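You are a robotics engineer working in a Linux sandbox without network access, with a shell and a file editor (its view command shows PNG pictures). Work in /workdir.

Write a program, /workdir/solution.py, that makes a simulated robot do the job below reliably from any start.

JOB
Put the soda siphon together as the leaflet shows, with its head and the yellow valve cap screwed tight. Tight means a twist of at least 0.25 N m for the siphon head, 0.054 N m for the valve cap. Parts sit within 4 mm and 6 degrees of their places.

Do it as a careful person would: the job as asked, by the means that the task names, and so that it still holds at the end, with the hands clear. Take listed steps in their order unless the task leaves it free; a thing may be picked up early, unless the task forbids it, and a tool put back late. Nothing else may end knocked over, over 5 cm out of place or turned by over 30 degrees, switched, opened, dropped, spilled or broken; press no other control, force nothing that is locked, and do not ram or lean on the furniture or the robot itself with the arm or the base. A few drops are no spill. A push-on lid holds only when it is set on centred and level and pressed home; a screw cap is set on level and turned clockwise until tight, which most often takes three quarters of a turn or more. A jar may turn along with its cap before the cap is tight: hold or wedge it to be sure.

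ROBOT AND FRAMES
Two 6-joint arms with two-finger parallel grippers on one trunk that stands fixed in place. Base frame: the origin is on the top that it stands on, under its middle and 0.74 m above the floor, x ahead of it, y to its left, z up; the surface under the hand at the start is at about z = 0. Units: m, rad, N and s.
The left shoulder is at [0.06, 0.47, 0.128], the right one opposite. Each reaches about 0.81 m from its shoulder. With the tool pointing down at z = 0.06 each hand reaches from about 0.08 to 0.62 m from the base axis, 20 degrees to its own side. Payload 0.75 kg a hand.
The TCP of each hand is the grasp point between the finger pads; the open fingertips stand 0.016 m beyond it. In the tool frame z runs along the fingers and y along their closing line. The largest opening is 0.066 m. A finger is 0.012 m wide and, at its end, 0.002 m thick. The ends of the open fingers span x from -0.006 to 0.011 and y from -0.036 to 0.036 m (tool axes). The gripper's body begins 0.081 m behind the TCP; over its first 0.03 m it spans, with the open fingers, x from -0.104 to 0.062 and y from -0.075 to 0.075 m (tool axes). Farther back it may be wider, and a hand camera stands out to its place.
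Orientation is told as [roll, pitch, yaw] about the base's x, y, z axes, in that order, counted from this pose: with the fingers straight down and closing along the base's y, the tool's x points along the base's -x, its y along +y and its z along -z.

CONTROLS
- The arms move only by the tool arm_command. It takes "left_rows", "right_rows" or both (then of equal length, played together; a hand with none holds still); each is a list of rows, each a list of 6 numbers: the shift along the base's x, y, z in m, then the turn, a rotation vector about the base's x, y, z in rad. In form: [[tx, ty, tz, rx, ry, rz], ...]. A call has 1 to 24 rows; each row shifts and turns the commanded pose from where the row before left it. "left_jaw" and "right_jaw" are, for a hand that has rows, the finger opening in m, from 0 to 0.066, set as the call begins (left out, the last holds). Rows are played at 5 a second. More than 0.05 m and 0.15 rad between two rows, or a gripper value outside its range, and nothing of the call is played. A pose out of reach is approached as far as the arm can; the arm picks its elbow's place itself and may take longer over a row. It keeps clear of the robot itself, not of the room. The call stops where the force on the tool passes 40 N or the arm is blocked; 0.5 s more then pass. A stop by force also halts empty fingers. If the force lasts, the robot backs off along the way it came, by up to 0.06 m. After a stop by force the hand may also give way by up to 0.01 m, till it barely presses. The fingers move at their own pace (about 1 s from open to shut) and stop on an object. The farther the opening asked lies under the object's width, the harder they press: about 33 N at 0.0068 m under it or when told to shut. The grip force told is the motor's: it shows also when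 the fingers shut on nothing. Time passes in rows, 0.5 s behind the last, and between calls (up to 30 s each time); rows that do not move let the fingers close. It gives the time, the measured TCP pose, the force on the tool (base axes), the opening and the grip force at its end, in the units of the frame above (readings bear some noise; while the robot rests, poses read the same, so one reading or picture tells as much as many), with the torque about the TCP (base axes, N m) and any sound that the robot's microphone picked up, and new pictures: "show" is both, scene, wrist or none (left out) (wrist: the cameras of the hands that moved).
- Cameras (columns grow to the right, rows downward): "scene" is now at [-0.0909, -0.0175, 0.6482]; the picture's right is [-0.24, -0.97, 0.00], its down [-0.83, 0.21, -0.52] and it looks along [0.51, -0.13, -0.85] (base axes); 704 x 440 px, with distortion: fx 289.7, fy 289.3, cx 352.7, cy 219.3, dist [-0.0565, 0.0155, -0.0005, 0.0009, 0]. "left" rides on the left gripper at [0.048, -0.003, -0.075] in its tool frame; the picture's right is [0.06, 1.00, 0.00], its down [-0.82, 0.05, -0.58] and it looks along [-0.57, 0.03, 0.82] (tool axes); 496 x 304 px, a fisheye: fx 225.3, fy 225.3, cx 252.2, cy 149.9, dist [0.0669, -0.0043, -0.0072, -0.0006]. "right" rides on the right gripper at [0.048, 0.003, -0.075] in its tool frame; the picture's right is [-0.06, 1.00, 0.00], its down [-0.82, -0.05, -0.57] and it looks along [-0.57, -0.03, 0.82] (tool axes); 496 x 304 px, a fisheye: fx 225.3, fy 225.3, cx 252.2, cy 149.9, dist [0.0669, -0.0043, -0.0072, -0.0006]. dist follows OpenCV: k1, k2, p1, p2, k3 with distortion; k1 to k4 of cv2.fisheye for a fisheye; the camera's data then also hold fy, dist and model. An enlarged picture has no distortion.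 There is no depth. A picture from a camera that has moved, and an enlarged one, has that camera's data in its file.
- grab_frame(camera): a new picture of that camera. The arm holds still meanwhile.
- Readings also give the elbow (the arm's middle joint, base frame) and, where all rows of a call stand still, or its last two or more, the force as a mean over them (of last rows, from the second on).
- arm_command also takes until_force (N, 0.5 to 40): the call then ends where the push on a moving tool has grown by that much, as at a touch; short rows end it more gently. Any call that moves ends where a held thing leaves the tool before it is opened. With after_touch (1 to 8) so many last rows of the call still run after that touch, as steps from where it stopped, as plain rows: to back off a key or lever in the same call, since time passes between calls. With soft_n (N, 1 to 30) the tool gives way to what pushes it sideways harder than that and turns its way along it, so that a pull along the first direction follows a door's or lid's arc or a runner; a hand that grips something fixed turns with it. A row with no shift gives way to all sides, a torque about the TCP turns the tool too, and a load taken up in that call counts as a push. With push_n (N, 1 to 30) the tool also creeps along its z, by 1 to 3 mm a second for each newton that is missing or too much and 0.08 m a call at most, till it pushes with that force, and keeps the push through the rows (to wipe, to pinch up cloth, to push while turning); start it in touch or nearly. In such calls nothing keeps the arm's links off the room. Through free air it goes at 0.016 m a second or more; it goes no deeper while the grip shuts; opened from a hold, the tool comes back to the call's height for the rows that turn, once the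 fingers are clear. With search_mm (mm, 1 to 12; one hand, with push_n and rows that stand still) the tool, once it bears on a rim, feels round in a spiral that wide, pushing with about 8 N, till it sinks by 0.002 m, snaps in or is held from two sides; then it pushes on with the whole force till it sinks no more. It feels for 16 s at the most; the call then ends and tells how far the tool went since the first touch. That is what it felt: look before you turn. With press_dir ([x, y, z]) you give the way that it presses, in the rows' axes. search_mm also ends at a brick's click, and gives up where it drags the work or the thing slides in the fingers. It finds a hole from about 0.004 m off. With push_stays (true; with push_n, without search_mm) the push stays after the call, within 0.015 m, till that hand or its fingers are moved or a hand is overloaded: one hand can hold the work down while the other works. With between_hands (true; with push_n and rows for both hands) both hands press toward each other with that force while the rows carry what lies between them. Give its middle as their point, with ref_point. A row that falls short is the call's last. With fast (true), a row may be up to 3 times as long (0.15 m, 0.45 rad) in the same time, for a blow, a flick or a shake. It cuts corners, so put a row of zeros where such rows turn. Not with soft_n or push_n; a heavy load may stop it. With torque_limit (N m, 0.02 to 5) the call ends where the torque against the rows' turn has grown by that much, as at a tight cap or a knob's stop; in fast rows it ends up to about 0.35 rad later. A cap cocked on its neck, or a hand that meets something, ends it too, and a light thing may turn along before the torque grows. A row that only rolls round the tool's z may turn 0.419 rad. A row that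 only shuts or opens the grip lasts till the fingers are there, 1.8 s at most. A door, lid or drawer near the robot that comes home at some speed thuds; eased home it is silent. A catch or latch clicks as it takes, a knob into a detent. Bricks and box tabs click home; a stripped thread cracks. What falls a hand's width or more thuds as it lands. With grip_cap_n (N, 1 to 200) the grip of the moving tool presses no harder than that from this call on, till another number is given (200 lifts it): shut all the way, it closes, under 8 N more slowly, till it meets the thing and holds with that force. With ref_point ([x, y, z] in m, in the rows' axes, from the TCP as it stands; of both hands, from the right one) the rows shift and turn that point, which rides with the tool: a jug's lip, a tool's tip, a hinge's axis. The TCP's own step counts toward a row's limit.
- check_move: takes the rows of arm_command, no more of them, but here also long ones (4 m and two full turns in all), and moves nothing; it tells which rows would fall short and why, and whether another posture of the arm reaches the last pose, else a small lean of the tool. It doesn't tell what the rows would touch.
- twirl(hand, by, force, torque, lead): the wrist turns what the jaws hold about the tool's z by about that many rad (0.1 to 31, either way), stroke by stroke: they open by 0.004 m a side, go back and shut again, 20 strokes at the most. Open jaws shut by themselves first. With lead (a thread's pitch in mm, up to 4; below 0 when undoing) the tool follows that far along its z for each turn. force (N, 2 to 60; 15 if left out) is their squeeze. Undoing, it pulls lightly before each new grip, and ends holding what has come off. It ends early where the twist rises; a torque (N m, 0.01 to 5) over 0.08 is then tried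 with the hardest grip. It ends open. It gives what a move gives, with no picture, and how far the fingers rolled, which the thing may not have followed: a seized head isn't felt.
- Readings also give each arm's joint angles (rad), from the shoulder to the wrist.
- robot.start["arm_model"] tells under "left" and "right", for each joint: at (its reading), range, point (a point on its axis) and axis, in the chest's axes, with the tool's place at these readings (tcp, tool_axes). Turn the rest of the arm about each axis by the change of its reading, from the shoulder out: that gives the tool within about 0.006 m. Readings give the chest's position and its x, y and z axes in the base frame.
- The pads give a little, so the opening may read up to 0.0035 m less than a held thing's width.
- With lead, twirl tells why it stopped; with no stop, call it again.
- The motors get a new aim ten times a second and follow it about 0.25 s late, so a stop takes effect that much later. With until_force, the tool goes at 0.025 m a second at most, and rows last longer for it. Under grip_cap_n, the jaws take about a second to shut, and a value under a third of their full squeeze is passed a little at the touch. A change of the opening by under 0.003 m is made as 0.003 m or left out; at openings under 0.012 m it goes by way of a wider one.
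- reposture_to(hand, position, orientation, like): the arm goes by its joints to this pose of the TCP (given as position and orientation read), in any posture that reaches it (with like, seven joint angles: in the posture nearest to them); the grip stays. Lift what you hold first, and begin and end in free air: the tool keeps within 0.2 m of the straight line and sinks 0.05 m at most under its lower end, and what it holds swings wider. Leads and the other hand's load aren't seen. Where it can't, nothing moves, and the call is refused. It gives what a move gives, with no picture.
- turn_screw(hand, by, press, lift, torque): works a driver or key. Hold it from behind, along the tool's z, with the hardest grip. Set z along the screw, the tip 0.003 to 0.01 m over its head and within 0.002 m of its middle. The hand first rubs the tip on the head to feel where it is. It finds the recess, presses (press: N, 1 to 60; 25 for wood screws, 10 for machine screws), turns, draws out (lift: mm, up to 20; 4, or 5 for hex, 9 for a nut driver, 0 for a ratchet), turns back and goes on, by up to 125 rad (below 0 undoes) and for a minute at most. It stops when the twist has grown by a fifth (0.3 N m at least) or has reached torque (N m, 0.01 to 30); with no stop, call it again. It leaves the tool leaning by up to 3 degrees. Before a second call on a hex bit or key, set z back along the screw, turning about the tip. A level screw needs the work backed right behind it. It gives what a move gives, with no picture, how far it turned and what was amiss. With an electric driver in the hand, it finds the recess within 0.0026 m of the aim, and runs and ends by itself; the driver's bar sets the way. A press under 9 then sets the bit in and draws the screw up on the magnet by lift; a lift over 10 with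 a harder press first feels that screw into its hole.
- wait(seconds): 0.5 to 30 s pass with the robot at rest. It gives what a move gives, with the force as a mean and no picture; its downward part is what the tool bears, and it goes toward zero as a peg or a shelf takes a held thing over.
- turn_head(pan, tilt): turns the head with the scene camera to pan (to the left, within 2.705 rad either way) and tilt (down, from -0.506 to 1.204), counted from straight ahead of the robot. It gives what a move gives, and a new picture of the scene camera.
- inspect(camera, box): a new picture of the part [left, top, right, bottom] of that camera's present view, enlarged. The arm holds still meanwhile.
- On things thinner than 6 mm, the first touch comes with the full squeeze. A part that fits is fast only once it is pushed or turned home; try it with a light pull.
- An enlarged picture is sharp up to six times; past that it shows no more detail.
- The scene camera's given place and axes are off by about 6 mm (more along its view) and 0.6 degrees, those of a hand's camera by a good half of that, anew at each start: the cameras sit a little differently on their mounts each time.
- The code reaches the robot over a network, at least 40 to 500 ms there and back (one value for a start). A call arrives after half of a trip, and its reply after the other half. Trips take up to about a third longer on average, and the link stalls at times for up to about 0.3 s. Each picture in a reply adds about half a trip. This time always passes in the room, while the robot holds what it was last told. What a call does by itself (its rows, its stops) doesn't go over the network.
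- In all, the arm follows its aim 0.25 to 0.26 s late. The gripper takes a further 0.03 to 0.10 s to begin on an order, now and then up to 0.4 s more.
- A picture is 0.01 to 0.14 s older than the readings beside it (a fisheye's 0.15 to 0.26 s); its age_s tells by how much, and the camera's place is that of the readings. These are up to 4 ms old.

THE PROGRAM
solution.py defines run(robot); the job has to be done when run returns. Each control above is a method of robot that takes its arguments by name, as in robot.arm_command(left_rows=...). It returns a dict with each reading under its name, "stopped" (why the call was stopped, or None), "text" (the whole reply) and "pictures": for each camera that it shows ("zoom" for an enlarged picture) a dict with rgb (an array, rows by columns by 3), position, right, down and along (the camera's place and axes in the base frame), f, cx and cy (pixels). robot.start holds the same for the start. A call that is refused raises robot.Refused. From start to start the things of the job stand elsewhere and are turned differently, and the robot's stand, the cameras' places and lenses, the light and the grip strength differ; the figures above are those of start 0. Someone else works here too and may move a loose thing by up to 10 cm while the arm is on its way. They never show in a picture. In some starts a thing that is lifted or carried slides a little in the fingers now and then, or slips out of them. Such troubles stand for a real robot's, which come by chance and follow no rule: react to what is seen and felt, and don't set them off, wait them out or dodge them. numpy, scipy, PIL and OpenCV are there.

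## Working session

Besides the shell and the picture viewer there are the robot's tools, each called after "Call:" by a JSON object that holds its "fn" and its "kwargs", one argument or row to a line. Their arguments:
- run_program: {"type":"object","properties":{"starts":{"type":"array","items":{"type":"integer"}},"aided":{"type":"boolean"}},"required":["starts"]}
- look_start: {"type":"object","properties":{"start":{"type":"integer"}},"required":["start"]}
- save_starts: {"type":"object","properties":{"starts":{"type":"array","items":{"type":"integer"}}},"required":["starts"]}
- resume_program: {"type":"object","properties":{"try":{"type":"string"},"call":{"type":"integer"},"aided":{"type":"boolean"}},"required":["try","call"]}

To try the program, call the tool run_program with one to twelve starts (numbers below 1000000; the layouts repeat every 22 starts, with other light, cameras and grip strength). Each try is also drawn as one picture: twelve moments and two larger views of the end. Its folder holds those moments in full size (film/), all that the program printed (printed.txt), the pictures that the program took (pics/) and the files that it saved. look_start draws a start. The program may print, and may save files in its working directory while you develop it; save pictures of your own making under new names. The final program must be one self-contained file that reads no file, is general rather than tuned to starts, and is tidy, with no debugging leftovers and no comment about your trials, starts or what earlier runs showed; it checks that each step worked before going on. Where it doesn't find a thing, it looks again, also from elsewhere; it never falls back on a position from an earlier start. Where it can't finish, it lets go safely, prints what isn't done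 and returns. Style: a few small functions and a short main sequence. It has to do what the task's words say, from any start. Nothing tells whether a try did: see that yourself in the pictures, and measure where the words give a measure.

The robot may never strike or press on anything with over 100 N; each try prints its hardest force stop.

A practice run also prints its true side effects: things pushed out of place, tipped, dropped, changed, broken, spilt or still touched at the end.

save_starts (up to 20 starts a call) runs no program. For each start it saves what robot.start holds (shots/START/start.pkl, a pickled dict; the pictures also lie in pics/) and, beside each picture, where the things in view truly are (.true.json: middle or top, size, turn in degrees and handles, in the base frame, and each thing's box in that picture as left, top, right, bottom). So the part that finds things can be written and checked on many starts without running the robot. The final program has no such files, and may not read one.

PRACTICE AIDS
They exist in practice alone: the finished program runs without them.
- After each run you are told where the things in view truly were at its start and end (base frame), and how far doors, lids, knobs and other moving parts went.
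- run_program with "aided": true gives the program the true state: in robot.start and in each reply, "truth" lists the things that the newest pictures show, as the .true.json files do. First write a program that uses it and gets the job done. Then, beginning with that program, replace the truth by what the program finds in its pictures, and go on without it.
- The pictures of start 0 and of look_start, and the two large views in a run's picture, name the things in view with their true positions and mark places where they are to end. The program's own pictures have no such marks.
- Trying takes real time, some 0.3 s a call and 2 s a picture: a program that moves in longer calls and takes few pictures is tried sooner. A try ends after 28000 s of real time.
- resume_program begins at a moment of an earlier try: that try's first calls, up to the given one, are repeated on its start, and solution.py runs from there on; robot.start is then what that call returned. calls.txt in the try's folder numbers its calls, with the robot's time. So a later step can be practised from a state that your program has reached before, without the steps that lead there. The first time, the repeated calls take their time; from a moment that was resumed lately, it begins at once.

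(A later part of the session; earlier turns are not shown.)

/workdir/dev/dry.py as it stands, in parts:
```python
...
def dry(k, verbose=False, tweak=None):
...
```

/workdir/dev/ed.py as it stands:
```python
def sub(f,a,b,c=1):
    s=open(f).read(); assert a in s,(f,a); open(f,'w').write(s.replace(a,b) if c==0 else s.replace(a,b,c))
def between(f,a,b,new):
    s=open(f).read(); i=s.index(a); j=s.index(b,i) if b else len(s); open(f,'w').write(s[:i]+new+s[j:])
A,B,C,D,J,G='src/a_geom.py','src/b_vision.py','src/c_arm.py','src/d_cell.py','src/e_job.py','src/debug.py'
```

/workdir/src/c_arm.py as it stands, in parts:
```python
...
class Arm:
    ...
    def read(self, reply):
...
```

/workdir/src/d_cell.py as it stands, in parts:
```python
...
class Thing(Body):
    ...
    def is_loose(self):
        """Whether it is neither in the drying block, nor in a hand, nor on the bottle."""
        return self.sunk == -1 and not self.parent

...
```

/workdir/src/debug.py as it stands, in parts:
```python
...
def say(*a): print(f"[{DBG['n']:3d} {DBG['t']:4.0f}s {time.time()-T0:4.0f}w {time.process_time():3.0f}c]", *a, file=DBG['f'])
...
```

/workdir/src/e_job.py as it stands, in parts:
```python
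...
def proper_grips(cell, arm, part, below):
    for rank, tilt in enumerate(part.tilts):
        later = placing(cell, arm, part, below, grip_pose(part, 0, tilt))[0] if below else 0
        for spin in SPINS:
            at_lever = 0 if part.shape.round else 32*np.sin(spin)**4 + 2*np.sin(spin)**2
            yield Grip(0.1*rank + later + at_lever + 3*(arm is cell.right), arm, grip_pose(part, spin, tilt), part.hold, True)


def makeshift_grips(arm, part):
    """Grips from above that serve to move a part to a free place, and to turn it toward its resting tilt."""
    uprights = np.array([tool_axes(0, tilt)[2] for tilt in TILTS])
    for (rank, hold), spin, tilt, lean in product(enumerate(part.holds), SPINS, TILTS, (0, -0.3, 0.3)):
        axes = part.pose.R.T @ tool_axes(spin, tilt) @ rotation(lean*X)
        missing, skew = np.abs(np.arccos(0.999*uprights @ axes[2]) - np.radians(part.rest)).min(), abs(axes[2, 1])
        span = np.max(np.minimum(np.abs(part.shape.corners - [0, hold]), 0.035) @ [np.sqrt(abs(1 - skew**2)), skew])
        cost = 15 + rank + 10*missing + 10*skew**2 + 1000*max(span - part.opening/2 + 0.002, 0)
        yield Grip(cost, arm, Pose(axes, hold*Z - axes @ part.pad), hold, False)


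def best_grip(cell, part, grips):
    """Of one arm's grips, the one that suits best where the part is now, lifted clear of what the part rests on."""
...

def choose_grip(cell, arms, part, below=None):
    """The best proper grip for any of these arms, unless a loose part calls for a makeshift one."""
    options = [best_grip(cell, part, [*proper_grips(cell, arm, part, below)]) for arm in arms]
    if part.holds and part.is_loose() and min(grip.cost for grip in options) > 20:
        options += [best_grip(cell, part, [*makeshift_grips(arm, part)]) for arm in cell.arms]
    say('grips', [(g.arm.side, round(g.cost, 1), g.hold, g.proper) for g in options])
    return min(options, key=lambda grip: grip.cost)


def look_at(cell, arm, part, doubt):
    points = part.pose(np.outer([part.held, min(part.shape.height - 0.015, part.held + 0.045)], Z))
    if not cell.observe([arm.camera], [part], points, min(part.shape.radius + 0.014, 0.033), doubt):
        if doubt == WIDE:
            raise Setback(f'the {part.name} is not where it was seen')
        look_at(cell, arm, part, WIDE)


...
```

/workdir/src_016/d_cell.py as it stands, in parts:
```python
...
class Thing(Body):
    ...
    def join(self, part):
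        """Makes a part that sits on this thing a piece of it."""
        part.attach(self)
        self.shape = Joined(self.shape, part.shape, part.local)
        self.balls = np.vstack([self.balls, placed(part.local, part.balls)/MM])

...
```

```bash
cd /workdir; cat src/a_geom.py src/b_vision.py
```

```text
"""Puts a soda siphon together: neck sleeve, sealing ring, riser tube, siphon head, valve cap.

The left hand stacks the three loose parts into the bottle and then holds its neck, while the right hand screws on
the head and the cap. Every pose comes from fitting the outline of a part to the edges in enlarged pictures.
"""
from collections import namedtuple
from copy import copy
from itertools import product

import cv2
import numpy as np
from scipy.spatial import ConvexHull
from scipy.spatial.distance import cdist
from scipy.spatial.transform import Rotation

X, Y, Z = np.eye(3)
DOWN = np.diag([-1., 1., -1.])
MM = 1e-3
RAY = np.r_[0.6:12:0.7, 12:60:1.5, 60:250:3]*MM


class Setback(Exception):
    """A step did not work out."""


# ---------------------------------------------------------------- geometry

def norm(v):
    return np.linalg.norm(v, axis=-1)


def unit(v):
    return v/np.maximum(norm(v), 1e-12)[..., None]


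def rotation(vector):
    return cv2.Rodrigues(np.array(vector, float))[0]


def arc(a, b):
    """The shortest turn, as a rotation vector, from direction a to direction b."""
    return unit(np.cross(a, b))*np.arctan2(norm(np.cross(a, b)), a @ b)


def spread(shift, turn):
    return np.diag(np.r_[np.ones(3)*shift, np.ones(3)*turn]**2)


class Pose:
    """A rigid placement: rotation matrix R and position p."""

    def __init__(self, R=np.eye(3), p=np.zeros(3)):
        self.R, self.p, self.z = np.array(R, float), np.array(p, float), np.array(R, float)[:, 2]

    def __call__(self, points):
        return np.asarray(points) @ self.R.T + self.p

    def __matmul__(self, other):
        return Pose(self.R @ other.R, self(other.p))

    def __sub__(self, other):
        return np.r_[self.p - other.p, Rotation.from_matrix(self.R @ other.R.T).as_rotvec()]

    def inv(self):
        return Pose(self.R.T, -self.p @ self.R)

    def moved(self, shift=0., turn=(0, 0, 0)):
        return Pose(rotation(turn) @ self.R, self.p + shift)


def tool_axes(azimuth, tilt):
    """The tool pointing down, raised by tilt toward that azimuth."""
    return rotation(azimuth*Z) @ rotation(-tilt*Y) @ DOWN


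class Shape:
    """A turned outline of (radius, height, marks), in mm, and the bars that stand out from it. A bar is the solid
    around some rods (start, end, radius); a rod without a radius is a mere edge.

    Mark c: a circle shows at that corner. Mark o: it shows only where the surface turns away from the eye.
    Mark s: the stretch that follows shows in silhouette."""

    def __init__(self, outline=(), bars=()):
        self.rods = [(np.multiply(start, MM), np.multiply(end, MM), radius*MM) for bar in bars for start, end, radius in bar]
        self.solids = [Hull([end + (radius - 0.15)*rotation(turn*unit(np.subtract(*ends))) @ Y for *ends, radius in bar
                             for end in ends for turn in np.arange(8)*np.pi/4]) for bar in bars if bar[0][2]]
        self.corners = np.array([corner[:2] for corner in outline]).reshape(-1, 2)*MM
        self.marks = [corner[2:] and corner[2] for corner in outline]
        self.radius, self.height = self.corners.max(0, initial=0)
        self.round, self.section = not bars, np.zeros((2500, 250), np.uint8)
        if outline:
            cv2.fillPoly(self.section, [np.int32((self.corners + [0, 0.25])*5e3*16)], 1, shift=4)
            self.section = cv2.erode(self.section, np.ones((3, 3)))

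    def hides(self, points, eye):
        """Which of the points lie behind the shape, seen from eye."""
        ways, far = unit(eye - points), norm(eye - points)
        hidden = np.any([far < 0, *(solid.hides(points, eye) for solid in self.solids)], axis=0)
        nearest = -(points*ways)[:, :2].sum(1)/np.maximum(norm(ways[:, :2])**2, 1e-9)
        near = np.flatnonzero(norm((points + ways*np.clip(nearest, 0, far)[:, None])[:, :2]) < self.radius)
        x, y, z = (points[near, None] + ways[near, None]*np.minimum(RAY, far[near, None])[..., None]).T
        cells = np.int32(np.clip([(z + 0.25)*5e3 + .5, np.hypot(x, y)*5e3 + .5], 0, [[[2499]], [[249]]]))
        hidden[near] |= self.section[cells[0], cells[1]].any(0)
        return hidden

    def contour(self, eye, gap):
        """Points, about gap apart, and tangents of the edges that show from eye."""
        bearing, far = np.arctan2(eye[1], eye[0]), np.hypot(eye[0], eye[1])
        points, tangents = [], []
        lines = [[start, end] + side*unit(np.cross(end - start, eye - start)) for start, end, radius in self.rods
                 for side in {radius, -radius}]
        for (r0, z0), (r, z), (r2, z2), marks in zip(self.corners, self.corners[1:], self.corners[2:], self.marks[1:]):
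            if 'c' in marks or 'o' in marks:
                a = np.linspace(0, 2*np.pi, int(np.clip(2*np.pi*r/gap, 12, 200)), endpoint=False) + bearing
                out, up = far*np.cos(a - bearing) - r, eye[2] - z
                a = a[((z - z0)*out - (r - r0)*up > 0) != ((z2 - z)*out - (r2 - r)*up > 0)] if 'o' in marks else a
                points.append(np.c_[r*np.cos(a), r*np.sin(a), z + 0*a])
                tangents.append(np.c_[-np.sin(a), np.cos(a), 0*a])
            if 's' in marks and abs(cosine := (r - (r2 - r)*(z - eye[2])/(z2 - z))/far) < 0.98:
                for a in bearing + np.arccos(cosine)*np.array([-1, 1]):
                    lines.append(np.array([[r*np.cos(a), r*np.sin(a), z], [r2*np.cos(a), r2*np.sin(a), z2]]))
        for start, end in lines:
            n = int(np.clip(norm(np.cross(unit(eye - start), end - start))/gap, 1, 120))
            points.append(start + np.outer((np.arange(n) + .5)/n, end - start))
            tangents.append(np.tile(unit(end - start), (n, 1)))
        return np.vstack(points), np.vstack(tangents)


class Hull:
    """The convex solid around points given in mm; it only hides things."""

    def __init__(self, points):
        self.faces = ConvexHull(np.array(points)*MM).equations

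    def hides(self, points, eye):
        start, end = (np.atleast_2d(p) @ self.faces[:, :3].T + self.faces[:, 3] for p in (points, eye))
        crossing = start/(start - end + 1e-15)
        enters, leaves = np.where(start > end, crossing, 0).max(1), np.where(start > end, 1, crossing).min(1)
        return np.maximum(enters, 0) < np.minimum(leaves, 1)


class Body:
    """A shape at a pose. What lies under the height `sunk` of its frame is out of sight; `squash` deforms it."""

    sunk, squash, bystanders, mates = -1., np.eye(3), (), ()

    def __init__(self, shape, pose):
        self.shape, self.pose = shape, pose

    def at(self, pose):
        twin = copy(self)
        twin.pose = pose
        return twin

    def amid(self, bystanders, mates):
        """A twin that these bodies may hide; the mates go along wherever it is tried."""
        twin = copy(self)
        twin.bystanders, twin.mates = bystanders, [mate.at(self.pose.inv() @ mate.pose) for mate in mates]
        return twin

    def blockers(self):
        return [self, *self.bystanders, *(mate.at(self.pose @ mate.pose) for mate in self.mates)]

    def play(self, shift, lean, spin):
        """The covariance of its pose. A round body's spin does not show, so that is held fast."""
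        covariance, axis = spread(shift, lean), np.r_[0, 0, 0, self.pose.z]
        return covariance + ((1e-3 if self.shape.round else spin)**2 - lean**2)*np.outer(axis, axis)


# ---------------------------------------------------------------- fitting outlines to pictures

Match = namedtuple('Match', 'view body points pixels normals weights score', defaults=[0.])
NO_MATCH = Match(None, None, (), (), (), ())
SURE = 0.5
TABLE = np.arange(-0.08, 0.6, 0.003), np.arange(-0.55, 0.55, 0.003)


class View:
    """An enlarged picture, taken by the camera `eye`."""

    def __init__(self, picture, eye):
        self.eye, self.rgb, self.f = eye, picture['rgb'], picture['f']
        self.middle = np.array([picture['cx'], picture['cy']])
        smooth = cv2.GaussianBlur(np.float32(self.rgb), (0, 0), 1.0)
        self.slopes = cv2.Sobel(smooth, -1, 1, 0)/8, cv2.Sobel(smooth, -1, 0, 1)/8
        self.noise = max(0.12, 0.8*np.median(norm(self.slopes[0])))
        self.maps = {shrink: [self.edge_map(angle, shrink) for angle in np.arange(12)*np.pi/12] for shrink in (2, 4)}

    def distinct(self, gx, gy, nx, ny):
        """The slope across a line with the normal (nx, ny), and how clearly (0 to 1) it makes an edge."""
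        across = norm(gx*nx + gy*ny)
        excess = np.maximum(across - 2*norm(gy*nx - gx*ny) - self.noise, 0)
        return across, excess/(excess + 3*self.noise)

    def edge_map(self, angle, shrink):
        """How much each pixel of the shrunk picture stands out as an edge with its normal at that angle."""
        half = [cv2.resize(slope, None, fx=.5, fy=.5, interpolation=cv2.INTER_AREA) for slope in self.slopes]
        clear = self.distinct(*half, np.float32(np.cos(angle)), np.float32(np.sin(angle)))[1]
        clear = cv2.resize(clear, None, fx=2/shrink, fy=2/shrink, interpolation=cv2.INTER_AREA)
        clear = cv2.GaussianBlur(cv2.dilate(clear, np.ones((3, 3)))/2 + clear/2, (0, 0), 0.8)
        return clear - 0.6*cv2.blur(clear, (13, 13))

    def project(self, points):
        local = self.eye.pose.inv()(points)
        return local[..., :2]/np.maximum(local[..., 2:], MM)*self.f + self.middle

    def scale(self, body):
        """The size of a pixel where the body's axis passes the middle of the picture."""
        ray = self.eye.pose.R @ unit(np.r_[np.array(self.rgb.shape[1::-1])/2 - self.middle, self.f])
        axis = body.pose(np.outer(np.linspace(0, body.shape.height, 9), Z)) - self.eye.pose.p
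        return max(axis[np.argmax(unit(axis) @ ray)] @ self.eye.pose.z, 0.03)/self.f

    def outline(self, body, margin=4, gap=5):
        """The visible contour points of a body: in its own frame, in pixels, and their normals in the picture."""
        eye = self.eye.pose.p
        points, tangents = body.shape.contour(body.pose.inv()(eye), 0.7*gap*self.scale(body))
        pixels = self.project(body.pose(points @ body.squash))
        normals = unit(self.project(body.pose((points + 1e-5*tangents) @ body.squash)) - pixels)[:, ::-1]*[1, -1]
        inside = np.all((pixels > margin) & (pixels < np.array(self.rgb.shape[1::-1]) - 1 - margin), axis=1)
        shown = np.flatnonzero(inside & (points[:, 2] >= body.sunk))
        for blocker in body.blockers():
            shown = shown[~blocker.shape.hides((blocker.pose.inv() @ body.pose)(points[shown]), blocker.pose.inv()(eye))]
        shown = shown[np.unique(pixels[shown]//gap @ [1, 1000], return_index=True)[1]]
        return points[shown] @ body.squash, pixels[shown], normals[shown]

    def rates(self, points, normals, pivot):
        """How fast the pixels of points move along their normals as the points shift, and turn about the pivot."""
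        local = self.eye.pose.inv()(points)
        rate = np.c_[normals, -(normals*local[:, :2]).sum(1)/local[:, 2]]*self.f/local[:, 2:] @ self.eye.pose.R.T
        return np.c_[rate, np.cross(points - pivot, rate)]

    def match(self, body, reach):
        """Pairs each visible contour point with the likeliest edge within reach (pixels) along its normal."""
        points, pixels, normals = self.outline(body)
        if not len(points):
            return NO_MATCH
        offsets, rows = np.arange(-reach - .5, reach + .6, .5), np.arange(len(points))
        sideways = np.arange(-3, 3.1, 1.5)[:, None]*(normals[:, ::-1]*[-1, 1])[:, None, None]
        at = np.float32(pixels[:, None, None] + offsets[:, None, None]*normals[:, None, None] + sideways)
        slopes = [cv2.remap(slope, at.reshape(len(at), -1, 2), None, cv2.INTER_LINEAR).reshape(len(at), -1, 5, 3).mean(2)
                  for slope in self.slopes]
        across, clear = self.distinct(*slopes, normals[:, :1, None], normals[:, 1:, None])
        a, b, c = across[:, :-2], across[:, 1:-1], across[:, 2:]
        clear = clear[:, 1:-1]*((b >= a) & (b > c))
        best = np.argmax(clear*np.exp(-(offsets[1:-1]/reach)**2), axis=1)
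        fine = np.clip((a - c)[rows, best]/np.minimum(2*(a - 2*b + c)[rows, best], -1e-6), -1, 1)
        found = pixels + (offsets[1:-1][best] + fine/2)[:, None]*normals
        return Match(self, body, points, found, normals, clear[rows, best])


def misfit(match):
    return ((match.pixels - match.view.project(match.body.pose(match.points)))*match.normals).sum(1)


def adjust(matches, priors, slack=np.inf, rounds=3):
    """Moves the bodies and cameras in priors, {body: (expected pose, covariance)}, till the matches agree."""
    slots = {body: slice(6*i, 6*i + 6) for i, body in enumerate(priors)}
    for _ in range(rounds):
        normal, pull = np.zeros((6*len(slots), 6*len(slots))), np.zeros(6*len(slots))
        for body, (pose, covariance) in priors.items():
            weight = np.linalg.inv(covariance)
            normal[slots[body], slots[body]], pull[slots[body]] = weight, weight @ (pose - body.pose)
        for match in matches:
            world, error, jacobian = match.body.pose(match.points), misfit(match), np.zeros((len(match.points), len(pull)))
            for body, sign in ((match.body, 1), (match.view.eye, -1)):
                if body in slots:
                    jacobian[:, slots[body]] = sign*match.view.rates(world, match.normals, body.pose.p)
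            weights = match.weights/(1 + (error/slack)**2)**2/6
            normal, pull = normal + jacobian.T*weights @ jacobian, pull + jacobian.T*weights @ error
        step = np.linalg.solve(normal, pull)
        for body, slot in slots.items():
            body.pose = body.pose.moved(step[slot][:3], step[slot][3:])


def merge(matches, match, priors):
    """Adds a match and adjusts the poses to it, unless it is at odds with the matches so far."""
    poses, joint = {body: body.pose for body in priors}, [*matches, match]
    adjust(joint, priors)
    if all(np.average(misfit(m)**2, weights=m.weights) < 1 + (0.3*MM/m.view.scale(m.body))**2 for m in joint):
        return joint
    for body, pose in poses.items():
        body.pose = pose
    return matches


def fit(view, body, expected, doubt, lean):
    """Draws the body onto the nearest edges and scores that match.

    The score is the share of the contour that lies on an edge, averaged with the share for the way it is least held.
    Marks are lost for a short contour, the more so in a wide search, and for lying far from the expected pose."""
    grain = max(1, 0.22*MM/view.scale(body))
    for reach in np.round(grain*np.array([6, 4, 3, 2, 2])):
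        if (match := view.match(body, reach)) is NO_MATCH:
            return match
        adjust([match], {body: (expected, body.play(doubt, lean, 2*lean))}, 0.35*reach, 2)
    hits = (np.abs(misfit(match)) < 1.2*grain) & (match.weights > 0.2)
    rates = view.rates(body.pose(match.points), match.normals, body.pose.p)
    floor = np.linalg.inv(spread(MM, 0.02))*20
    least = np.linalg.eigvals(np.linalg.solve(rates.T @ rates + floor, rates.T*hits @ rates + floor)).real.min()
    away = norm((body.pose(match.points) - expected(match.points)).mean(0))/doubt
    score = (least + hits.mean())/2*min(hits.sum()/(30 + 1500*doubt), 1) - 0.08*away**2
    return match._replace(weights=match.weights*hits, score=score)


def slide(view, pixels, normals, reach, shrink):
    """The shift, of up to reach pixels, at which contour points meet the most edges, and a score for it."""
    k = int(min(reach, 400)/shrink) + 1
    score = np.zeros((2*k + 1, 2*k + 1), np.float32)
    directions = np.int32(np.round(np.arctan2(normals[:, 1], normals[:, 0])*12/np.pi)) % 12
    for (u, v), direction in zip((np.int32((pixels + 0.5)//shrink) - k).tolist(), directions):
        patch = view.maps[shrink][direction][max(v, 0):max(v + 2*k + 1, 0), max(u, 0):max(u + 2*k + 1, 0)]
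        score[max(-v, 0):, max(-u, 0):][:patch.shape[0], :patch.shape[1]] += patch
    v, u = np.unravel_index(score.argmax(), score.shape)
    return np.array([u - k, v - k])*shrink, score.max()/max(len(pixels), 20)


def scatter(view, body, doubt, lean, count, shrink):
    """Tries that many depths and leans of a body, each slid across the view; gives scores and poses, best first."""
    reach = doubt/view.scale(body)
    points, _, normals = view.outline(body, margin=-reach/3, gap=12)
    if len(points) < 8:
        return []
    middle, trials = body.pose(points.mean(0)), []
    for sample in (0.5 + np.outer(np.arange(count), [0.8567, 0.7339, 0.6287, 0.5386])) % 1*2 - 1:
        place = middle + doubt*sample[0]*unit(middle - view.eye.pose.p)
        pose = Pose(rotation(body.pose.R @ (sample[1:]*[1, 1, 0 if body.shape.round else 2])*lean), place) @ body.pose.moved(-middle)
        shift, score = slide(view, view.project(pose(points)), normals, reach, shrink)
        start, end = (unit(np.r_[view.project(place) + s - view.middle, view.f]) @ view.eye.pose.R.T for s in (0, shift))
        trials.append((score, pose.moved((end - start)*norm(place - view.eye.pose.p))))
    return sorted(trials, key=lambda trial: -trial[0])


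def better(*matches):
    return max(matches, key=lambda match: match.score)


def polish(view, body, pose, doubt, lean):
    """Fits the body from the best of some poses close around that one, and again for as long as that gains."""
    best, gain = NO_MATCH, 1.
    while gain > 0.03 and best.score < 0.8 and (near := scatter(view, body.at(pose), doubt/5 + MM, lean/2.5, 40, 2)):
        match = fit(view, body.at(near[0][1]), body.pose, doubt, lean)
        best, gain, pose = better(best, match), match.score - best.score, match.body and match.body.pose
    return best


def search(view, body, doubt, lean):
    """The best match for the body up to doubt (m) and lean (rad) from where it is expected."""
    best, tried, apart = NO_MATCH, [], np.repeat([0.3*doubt, 0.6*lean], 3)
    for _, pose in scatter(view, body, doubt, lean, int(8000*doubt) + 10, 4 if doubt > 6*MM else 2)[:30]:
        if len(tried) < 6 and best.score < 0.75 and all(norm((pose - other)/apart) > 1 for other in tried):
            tried.append(pose)
            best = better(best, polish(view, body, pose, doubt, lean))
    return best


class Camera:
    """One of the robot's cameras, at its best known pose."""

    def __init__(self, robot, name, picture):
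        self.robot, self.name, self.lens = robot, name, picture
        axes = np.transpose([picture['right'], picture['down'], picture['along']])
        self.pose = Pose(Rotation.from_matrix(axes).as_matrix(), picture['position'])

    def pixels(self, points):
        local, lens = self.pose.inv()(points), self.lens
        angle = np.arctan2(norm(local[:, :2]), local[:, 2])
        radius = angle if lens['model'] == 'fisheye' else np.tan(np.minimum(angle, 1.2))
        radius = radius*(1 + lens['dist'][0]*radius**2 + lens['dist'][1]*radius**4)
        return unit(local[:, :2])*radius[:, None]*lens['f'] + [lens['cx'], lens['cy']]

    def zoom(self, points, radius):
        """An enlarged view of the balls of that radius around those of the points that are in sight, or None."""
        size, pixels = np.array(self.lens['rgb'].shape[1::-1]), self.pixels(points)
        reach = radius*self.lens['f']/norm(points - self.pose.p)[:, None]
        shown = np.all((pixels > -reach/3) & (pixels < size + reach/3), axis=1)
        if not shown.any():
            return None
        box = np.clip([(pixels - reach)[shown].min(0), (pixels + reach)[shown].max(0)], 0, size)
        return View(self.robot.inspect(camera=self.name, box=np.int32(box).ravel().tolist())['pictures']['zoom'], self)

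    def screened(self, point, screens):
        """Whether the line of sight to a point passes through one of the screens (balls)."""
        return np.any(norm(np.cross(unit(point - self.pose.p), screens[:, :3] - self.pose.p)) < screens[:, 3])

    def patches(self, tint, height, radius):
        """Places at that height where a patch of that size has most of the tint, best first.

        The tint weighs the logarithms of red, green and blue."""
        rgb = self.robot.grab_frame(camera=self.name)['pictures'][self.name]['rgb']
        places, cells = np.stack(np.meshgrid(*TABLE, [height]), axis=-1)[:, :, 0], radius/0.003
        pixels = np.float32(self.pixels(places.reshape(-1, 3))).reshape(len(places), -1, 2)
        plan = cv2.remap(np.log(rgb + 12.) @ tint, pixels, None, cv2.INTER_LINEAR, None, cv2.BORDER_REPLICATE)
        plan = cv2.morphologyEx(plan, cv2.MORPH_TOPHAT, np.ones((int(2.6*cells),)*2))
        rise = cv2.GaussianBlur(plan, (0, 0), 0.7*cells) - cv2.GaussianBlur(plan, (0, 0), 2*cells)
        rise *= np.where((places[..., 0] > 0.25 - height/2) & (places[..., 1] < -0.04), 0.5, 1)  # the leaflet's pictures
        peaks = (rise == cv2.dilate(rise, np.ones((11, 11)))) & (rise > 0.005)
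        return places[peaks][np.argsort(-rise[peaks])]
```

```bash
cd /workdir; cat src/debug.py; cat dev/dry.py; cat /tmp/rp/d13.py; nproc
```

```text
# ================================================================ DEBUG
import pickle, time, os, traceback
np.set_printoptions(precision=2, suppress=True, linewidth=200)
CASES = []
LOG, DBG = [], dict(n=0, truth={}, t=0, f=open('log.txt', 'w', buffering=1))
NAMES = {'bottle': 'siphon bottle'}
T0 = time.time()
def say(*a): print(f"[{DBG['n']:3d} {DBG['t']:4.0f}s {time.time()-T0:4.0f}w {time.process_time():3.0f}c]", *a, file=DBG['f'])
class Rec:
    def __init__(s, robot):
        s.robot, s.start, s.Refused = robot, robot.start, robot.Refused; s.note(robot.start)
    def note(s, r):
        for t in r.get('truth') or []: DBG['truth'][t['name']] = dict(t, n=DBG['n'])
        DBG['t'] = r.get('time', DBG['t'])
    def __getattr__(s, name):
        if name.startswith('__'): raise AttributeError(name)
        def f(**k):
            DBG['n'] += 1
            r = getattr(s.robot, name)(**k); s.note(r)
            LOG.append((name, k, {a: b for a, b in r.items() if a != 'pictures'}))
            extra = [l[:230] for l in r['text'].split('\n') if l and not l.startswith(('left_', 'right_', 'chest', 'head pan', 'time', 'truth')) and 'joints allow' not in l and 'stops so far' not in l]
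            if name not in ('inspect', 'turn_head', 'grab_frame') and (extra or r['stopped']): say('   !!', name, r['stopped'], extra)
            return r
        return f
    def __reduce__(s): return (str, ('robot',))
def tru(thing):
    t = DBG['truth'].get(NAMES.get(thing.name, thing.name))
    return t and f"true {np.array(t['centre'])*1e3} z{t['foot_top_z']} tilt {t['tilt']} yaw {t['yaw']} @{t['n']}"
def est(thing):
    z = thing.shape.corners[:, 1]
    return f"{thing.name} est {np.round(thing.pose([0, 0, (z.min()+z.max())/2])*1e3, 1)} tilt {np.degrees(arc(Z, thing.pose.z))[:2]}"
def draw(view, body, name, text):
    im = (255*(view.rgb/255.)**0.7).astype(np.uint8)[..., ::-1].copy()
    m = view.match(body, 2)
    for p, e, c in zip(view.project(body.pose(m.points)), misfit(m), m.weights) if m.body else ():
        cv2.circle(im, tuple(int(v) for v in np.round(p*16)), 16, (0, 255, 0) if abs(e) < 1.2 and c > .2 else (255, 0, 255), -1, cv2.LINE_AA, 4)
    cv2.putText(im, text, (3, 16), 0, 0.55, (0, 255, 255), 2)
    cv2.imwrite(name, im, [cv2.IMWRITE_JPEG_QUALITY, 85])
_search = search
def search(view, body, doubt, lean):
    DBG['deep'] = DBG.get('deep', 0) + 1
    try: M = _search(view, body, doubt, lean)
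    finally: DBG['deep'] -= 1
    hits, m = M.score, M if M.body else None
    name = getattr(body, 'name', 'fingers').split()[-1]
    d = norm(m.body.pose(m.points.mean(0)) - body.pose(m.points.mean(0)))*1e3 if m and len(m.points) else -1
    if m: DBG.setdefault('seen', []).append(f"{view.eye.name[0]}.{name[:3]} {hits*100:.0f}/{m and len(m.points) or 0} d{d:.1f}")
    if m: draw(view, m.body, f"o{DBG['n']:03d}_{view.eye.name}_{name}.jpg", f"{DBG['n']} {view.eye.name} {name} {hits:.2f}")
    return M
_merge = merge
def merge(matches, match, priors):
    r = _merge(matches, match, priors)
    if len(r) == len(matches): DBG['seen'].append(f'ODDS {match.view.eye.name[0]}.{match.body.name.split()[-1]}')
    return r
def mid(thing):
    if thing.name == 'bottle': return thing.pose([0, 0, .111])*1e3
    z = thing.shape.corners[:, 1]; return thing.pose([0, 0, (z.min()+z.max())/2])*1e3
_observe = Cell.observe
def observe(self, cameras, things, *a, **k):
    DBG['seen'] = []; r = _observe(self, cameras, things, *a, **k); s = ''
    for t in things[-1:]:
        T = DBG['truth'].get(NAMES.get(t.name, t.name)); B = DBG['truth'].get('siphon bottle')
        if t is self.bottle and len(things) > 1: continue
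        s += f" | {np.round(mid(t) - (self.bottle.pose.p*1e3 if self.bottle.pose else 0), 1)} tilt {np.degrees(arc(Z, t.pose.z))[:2].round(1)}"
        if T and B: s += f" true {np.array(T['centre'])*1e3 - np.array(B['centre'])*[1e3, 1e3, 0]} {T['tilt']} y{T['yaw']}"
    say('  see', ', '.join(DBG['seen']), s, *[f'off{np.degrees(a.offset).round(1)}' for a in self.arms if a.camera is cameras[0]])
    return r
Cell.observe = observe
_locate = Cell.locate
def locate(self, camera, thing):
    DBG['seen'] = []; r = _locate(self, camera, thing); T = DBG['truth'].get(NAMES.get(thing.name, thing.name))
    say('  locate', ', '.join(DBG['seen']), r and (mid(thing).round(0), round(np.degrees(np.arctan2(thing.pose.R[1, 0], thing.pose.R[0, 0])) - 90)), T and (np.array(T['centre'])*1e3, T['yaw']))
    return r
Cell.locate = locate
_follow, _glide = Arm.follow, Arm.glide
def follow(self, path):
    start = self.pose
    try: _follow(self, path)
    finally:
        goal = self.frames(path[-1])[-1]; e = self.pose - goal
        say(f"{self.side} move by {((goal.p-start.p)*1e3).round(0)} to {(goal.p*1e3).round(0)} err {(e[:3]*1e3).round(1)} {np.degrees(e[3:]).round(1)} q {self.q} w {self.width}")
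_drive = Arm.drive
def drive(self, aims):
    _drive(self, aims); DBG.setdefault('trace', []).append((self.pose, 0))
Arm.drive = drive
def glide(self, goal, point=np.zeros(3), *a, **k):
    DBG['trace'] = []; start = self.pose(point); ok = _glide(self, goal, point, *a, **k)
    e = np.array([p(point) - goal(point) for p, _ in DBG['trace']]).reshape(-1, 3)*1e3; al = unit(goal(point) - start)
    side = norm(e - np.outer(e @ al, al))
    say(f"{self.side} glide by {((goal(point)-start)*1e3).round(1)} err {((self.pose(point)-goal(point))*1e3).round(1)} {np.degrees((self.pose-goal)[3:]).round(1)} left {' '.join(f'{v:.0f}' for v in -e @ al)} side {' '.join(f'{v:.1f}' for v in side)} F {self.reply[self.side+'_force']} w {self.width}")
    return ok
Arm.follow, Arm.glide = follow, glide
_jaws = Arm.jaws
def jaws(self, opening, **k):
    _jaws(self, opening, **k); say(self.side, 'jaws', opening, k, '->', self.width, self.reply[self.side + '_gripper_force'])
Arm.jaws = jaws
def checkpoint(cell, name):
    say('==== checkpoint', name, 'call', DBG['n'])
    P = lambda p: p and (p.R.tolist(), p.p.tolist()); N = lambda o: o and getattr(o, 'name', None) or o and o.side
    S = dict(n=DBG['n'], scene=P(cell.scene.pose), arms=[dict(offset=a.offset.tolist(), aim=a.aim.tolist(), mount=P(a.mount), load=N(a.load)) for a in cell.arms],
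             things=[dict(pose=P(t.pose), local=P(t.local), parent=N(t.parent), sunk=t.sunk, squash=t.squash.tolist(), level=t.level, fitted=t.fitted, up=t.up.tolist(), handled=t.handled) for t in cell.things], block=P(cell.block))
    open(f'cp_{DBG["n"]}_{name.split()[-1]}.txt', 'w').write(repr(S))
def restore(robot, S):
    robot.start = dict(robot.wait(seconds=.5), pictures={c: robot.grab_frame(camera=c)['pictures'][c] for c in ('left', 'right')})
    cell = Cell(robot); P = lambda p: p and Pose(*p); cell.scene.pose = P(S['scene'])
    N = {None: None, 'left': cell.left, 'right': cell.right, **{t.name: t for t in cell.things}}
    for t, s in zip(cell.things, S['things']): t.pose, t.local, t.parent, t.sunk, t.squash = P(s['pose']), P(s['local']), N[s['parent']], s['sunk'], np.array(s['squash']); t.level, t.fitted, t.up, t.handled = s['level'], s['fitted'], np.array(s.get('up', Z)), s.get('handled', s['fitted']); t.held = t.hold
    cell.block = P(S.get('block')) or cell.block
    for a, s in zip(cell.arms, S['arms']):
        a.offset, a.aim, a.mount, a.load = np.array(s['offset']), np.array(s['aim']), P(s['mount']), N[s['load']]; a.read(robot.start)
    DBG['n'] += S['n']
    return cell
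_run = run
def run(robot):
    pickle.dump(dict(robot.start), open('start.pkl', 'wb'))
    try: _run(Rec(robot))
    except Exception: say(traceback.format_exc()); print(traceback.format_exc()[-600:])
    finally:
        pickle.dump(LOG, open('log.pkl', 'wb'))
"""Kinematic dry run of the job on saved starts: reports the least clearances of all moves."""
import sys, json, glob, pickle, inspect, numpy as np
from multiprocessing import Pool
SRC=''.join(open(f'/workdir/src/{n}.py').read() for n in ('a_geom','b_vision','c_arm','d_cell','e_job'))
def box(a,b,c,n=5):
    g=np.stack(np.meshgrid(*[np.linspace(*s,max(2,int(abs(s[1]-s[0])/12)+1)) for s in (a,b,c)]),-1).reshape(-1,3); return g
def STACK():
    f=sys._getframe(1); r=[]
    while f: r.append(f.f_code.co_name); f=f.f_back
    return r
def dry(k, verbose=False, tweak=None):
    G=dict(STATE=None,STEPS=slice(0,5),say=lambda *a:None,tell=lambda *a:None,checkpoint=lambda *a:None)
    exec(SRC,G); g=type('g',(),{}); [setattr(g,a,staticmethod(b) if callable(b) and not isinstance(b,type) else b) for a,b in G.items() if not a.startswith('__')]
    Pose,Arm,Cell,Z=g.Pose,g.Arm,g.Cell,g.Z
    start=pickle.load(open(f'/workdir/shots/{k}/start.pkl','rb'))
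    T={}
    for f in glob.glob(f'/workdir/shots/{k}/pics/*.true.json'):
        t=json.load(open(f)); t=t['things'] if isinstance(t,dict) else t; T.update({x['name']:x for x in t})
    T['bottle']=T['siphon bottle']; T.setdefault('drying block',dict(T['sealing ring']))
    class R:
        def turn_head(s,**k): return start
        def wait(s,**k): return start
    R.start=start
    S=dict(cell=None,res={},t=0,strokes=0)
    G['lead']=lambda q,w: np.zeros(6)
    HAND=np.vstack([box((-22,22),(-75,75),(-72,-108)),box((-28,28),(-28,28),(-81,-230)),box((-104,-40),(-23,23),(-81,-125)),box((35,62),(-9,9),(-70,-100))])*1e-3
    F=g.FINGER.astype(float); F=np.vstack([F[i]+(F[j]-F[i])*s for i in range(len(F)) for j in range(i) for s in (0,.25,.5,.75,1)])*1e-3
    def pts(arm):
        fr=arm.frames(arm.q); f=F+[0,arm.width/2,0]
        P=[fr[5](np.vstack([HAND,f,f*[1,-1,1]])), fr[2](box((-28,28),(-28,28),(0,-300))*1e-3), fr[0](g.rotation(arm.q[1]*g.Y).dot(box((-25,45),(-45,45),(50,320)).T).T*1e-3)]
        return np.vstack(P)
    def frame(n): t=T[n]; return Pose(g.rotation(np.radians(t['yaw'])*Z),[*t['centre'][:2],0])
    def sdbox(p,h): d=np.abs(p)-h; return g.norm(np.maximum(d,0))+np.minimum(d.max(1),0)
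    from scipy.spatial import cKDTree
    def record(arm):
        cell=S['cell']; fs=[f for f in STACK()[2:14]]
        lab=[f for f in fs if f not in ('send','drive','follow','move','glide','<genexpr>','attempt','run','dry','fit_part','<module>','mapstar','worker','_bootstrap','_launch','__init__','job','<listcomp>','<lambda>')][:3]
        part=S.get('part'); P=pts(arm); out={}
        if arm.load and 'travel' in lab:
            c=arm.load.shape.corners; P=np.vstack([P,arm.load.pose(np.vstack([np.c_[c[:,0]*np.cos(a),c[:,0]*np.sin(a),c[:,1]] for a in np.arange(0,6.2,.8)]))])
        trav='travel' in lab
        if trav or 'get_ready' in lab: out['table']=P[:,2].min()
        else: out['table']=P[:len(HAND),2].min()
        B=sdbox(frame('drying block').inv()(P if trav else P[:len(HAND)]),[.105,.04,.034]); out['block']=B.min()
        L=frame('leaflet').inv()(P); out['leaflet']=np.maximum(np.maximum(np.abs(L[:,0])-.21,L[:,2]-.265),(np.abs(L[:,1])-.096*(1-L[:,2]/.265))*.94).min()
        out['mast']=(g.norm(P[:,None]-g.ROBOT[:12,:3])-g.ROBOT[:12,3]).min()
        out['arm']=cKDTree(pts(cell.other(arm))).query(P)[0].min()
        for t in cell.things:
            if t.pose and t is not arm.load:
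                own=(t is part or t.parent and (part is None or True) and not trav or t is cell.bottle and not trav)
                Q=P[:len(HAND)] if own and not trav else P
                b=g.placed(t.pose,np.array(t.balls)); out[t.name.split()[-1]]=(g.norm(Q[:,None]-b[:,:3])-b[:,3]).min()
        out['limit']=(np.minimum(arm.q-g.LIMITS[0],g.LIMITS[1]-arm.q).min()-.02)*.3
        for n,v in out.items():
            key=(part and part.name.split()[-1],arm.side[0],'<'.join(lab),n)
            S['res'][key]=min(S['res'].get(key,9),v)
    def send(self,aims,**o):
        for a in aims:
            if np.abs(a-self.q).max()>1e-9 or self.side+'_jaw' in o:
                self.q=self.aim=np.array(a,float); self.camera.pose=self.frames(self.q)[-1]@self.mount
                if self.load: self.load.follow()
                record(self)
            S['t']+=.2
        if self.side+'_jaw' in o:
            w=o[self.side+'_jaw']; self.width=w or S['w']
        self.reply={'stopped':None,self.side+'_wrist_torque':[0,0,0]}; return True
    Arm.send=send; Arm.calibrate=lambda s:None
    def glide(self,goal,*a,**k):
        self.follow(self.line(self.joints,goal,.02)); return g.norm(self.pose.p-goal.p)
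    Arm.glide=glide
    _clamp=G['clamp']
    def clamp(arm,part,*a): S['w']=part.width-.001; _clamp(arm,part,*a)
    G['clamp']=clamp
    def stroke(arm,part):
        arm.roll(G['STROKE']-arm.aim[5],.3); S['strokes']+=1; return S['strokes']%3==0
    G['stroke']=stroke
    Cell.observe=lambda s,c,things,*a,**k:[(0,t) for t in things]
    def locate(self,cam,thing,*a):
        t=T[thing.name]; thing.pose=Pose(g.rotation(np.radians(t['yaw']+90)*Z),[*t['centre'][:2],thing.level])
        return True
    Cell.locate=locate
    _init=Cell.__init__
    def init(s,r): S['cell']=s; _init(s,r); Arm.read=lambda *a:None
    Cell.__init__=init
    _fit=G['fit_part']
    def fit_part(cell,part,*a): S['part']=part; _fit(cell,part,*a)
    G['fit_part']=fit_part
    msgs=[]; G['print']=lambda *a: msgs.append(' '.join(map(str,a)))
    if tweak: tweak(G,T,S)
    import time; t0=time.process_time(); _route=Cell.route
    def route(*a):
        t=time.process_time(); r=_route(*a); S['c']=S.get('c',0)+time.process_time()-t; return r
    Cell.route=route
    G['run'](R())
    b=S['cell'].bottle.pose.p[:2]-T['bottle']['centre'][:2]
    s=f"{k}: t{S['t']:.0f} cpu {time.process_time()-t0:.0f} route {S['c']:.0f} bottle moved {np.round(b*1e3)} {msgs}"
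    for key,v in S['res'].items():
        if v<LIM and not (key[3]=='limit' and v>0): s+=f"\n      {key[0]} {key[1]} {key[2]} {key[3]} {v*1e3:.0f}"
    return s
LIM=float(sys.argv[1])*1e-3 if len(sys.argv)>1 and __name__=='__main__' else .01
if __name__=='__main__':
    ks=[int(a) for a in sys.argv[2:]] or list(range(22))
    with Pool(2) as p:
        for s in p.imap(dry,ks): print(s,flush=True)
import sys; sys.path.insert(0,'/workdir/dev')
import dry, numpy as np, time
np.set_printoptions(precision=2,suppress=True,linewidth=200)
dry.LIM=.01
def tweak(G,T,S):
    G['say']=lambda *a: print(S['part'].name, round(time.process_time()), *a) if a[0]=='grips' else None
print(dry.dry(int(sys.argv[1]),tweak=tweak))
2
```

```bash
cd /workdir; cat > /tmp/e1.py <<'EOF'
exec(open('dev/ed.py').read())
between(J,'def choose_grip','def look_at','''def choose_grip(cell, arms, part, below=None):
    """The best proper grip for any of these arms, unless a loose part is so hard to take that a makeshift one pays."""
    proper = [[*proper_grips(cell, arm, part, below)] for arm in arms]
    options, detour = [best_grip(cell, part, grips) for grips in proper], 20 + min(grip.cost for grip in sum(proper, []))
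    if part.holds and part.is_loose() and min(grip.cost for grip in options) > detour:
        options += [best_grip(cell, part, [*makeshift_grips(arm, part, detour)]) for arm in cell.arms]
    say('grips', round(detour, 1), [(g.arm.side, round(g.cost, 1), g.hold, g.proper) for g in options])
    return min(options, key=lambda grip: grip.cost)


''')
sub(J,'def makeshift_grips(arm, part):','def makeshift_grips(arm, part, detour):')
sub(J,'cost = 15 + rank','cost = detour + rank')
EOF
python3 /tmp/e1.py
cat > /tmp/rp/d14.py <<'EOF'
import sys; sys.path.insert(0,'/workdir/dev')
import dry, numpy as np, time
from multiprocessing import Pool
np.set_printoptions(precision=2,suppress=True,linewidth=200)
dry.LIM=.008
def job(k):
    out=[]
    def tweak(G,T,S):
        G['say']=lambda *a: out.append(f"{S['part'].name.split()[-1]} {a[1]-20:.0f}:"+'/'.join(f"{x[0][0]}{x[1]-a[1]+20:.0f}{'' if x[3] else 'M'}" for x in a[2])) if a[0]=='grips' else None
    s=dry.dry(k,tweak=tweak)
    return s+'\n   '+', '.join(out)
with Pool(2) as p:
    for s in p.imap(job,[int(a) for a in sys.argv[1:]] or range(22)): print(s,flush=True)
EOF
export OMP_NUM_THREADS=1 OPENBLAS_NUM_THREADS=1; timeout 570 python3 /tmp/rp/d14.py 13 14 0 1 2 3 4 5 6 7
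```

```text
13: t405 cpu 65 route 44 bottle moved [-40. -60.] []
      head l make_room<screw bottle -23
      head l make_room<screw sleeve -3
      head l make_room<screw ring 2
      head l make_room<screw tube 5
   sleeve 4:l0/r20, ring 2:l3/r76, tube 12:l0/r3, head 39:r3, head 0:l2, head 0:l2, cap 9:r4, cap 0:l2
14: t406 cpu 66 route 44 bottle moved [10. 15.] []
   sleeve 4:l0/r9, ring 2:l3/r30, tube 13:l0/r2, head 0:l2, head 9:r3, head 0:l2, cap 9:r14, cap 0:l2
0: t378 cpu 59 route 40 bottle moved [-0.  0.] []
   sleeve 4:l0/r14, ring 2:l3/r101, tube 13:l0/r2, head 9:r2, head 0:l2, cap 9:r4, cap 0:l2
1: t381 cpu 60 route 41 bottle moved [-0.  0.] []
   sleeve 4:l0/r17, ring 2:l3/r66, tube 13:l0/r2, head 9:r2, head 0:l2, cap 9:r4, cap 0:l3
2: t373 cpu 59 route 41 bottle moved [-0. -0.] []
   sleeve 4:l0/r20, ring 2:l3/r42, tube 12:l0/r2, head 9:r2, head 0:l2, cap 9:r4, cap 0:l2
3: t373 cpu 59 route 41 bottle moved [ 0. -0.] []
   sleeve 4:l0/r29, ring 2:l3/r83, tube 12:l0/r2, head 9:r2, head 0:l2, cap 9:r4, cap 0:l2
4: t427 cpu 66 route 46 bottle moved [ 10. -20.] []
   sleeve 4:l0/r9, ring 2:l3/r32, tube 12:l0/r3, head 0:l2, head 10:r2, head 0:l2, head 0:l2, cap 9:r4, cap 0:l2
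5: t385 cpu 58 route 39 bottle moved [-0. -0.] []
   sleeve 4:l0/r25, ring 2:l3/r184, tube 14:l0/r1, head 9:r2, head 0:l2, cap 9:r4, cap 0:l2
6: t370 cpu 58 route 39 bottle moved [0. 0.] []
   sleeve 4:l0/r6, ring 2:l3/r15, tube 12:l0/r2, head 9:r2, head 0:l2, cap 9:r4, cap 0:l2
7: t386 cpu 60 route 41 bottle moved [  5. -30.] []
   sleeve 4:l0/r27, ring 2:l3/r183, tube 12:l0/r3, head 9:r2, head 0:l2, head 0:l2, cap 9:r4, cap 0:l2
```

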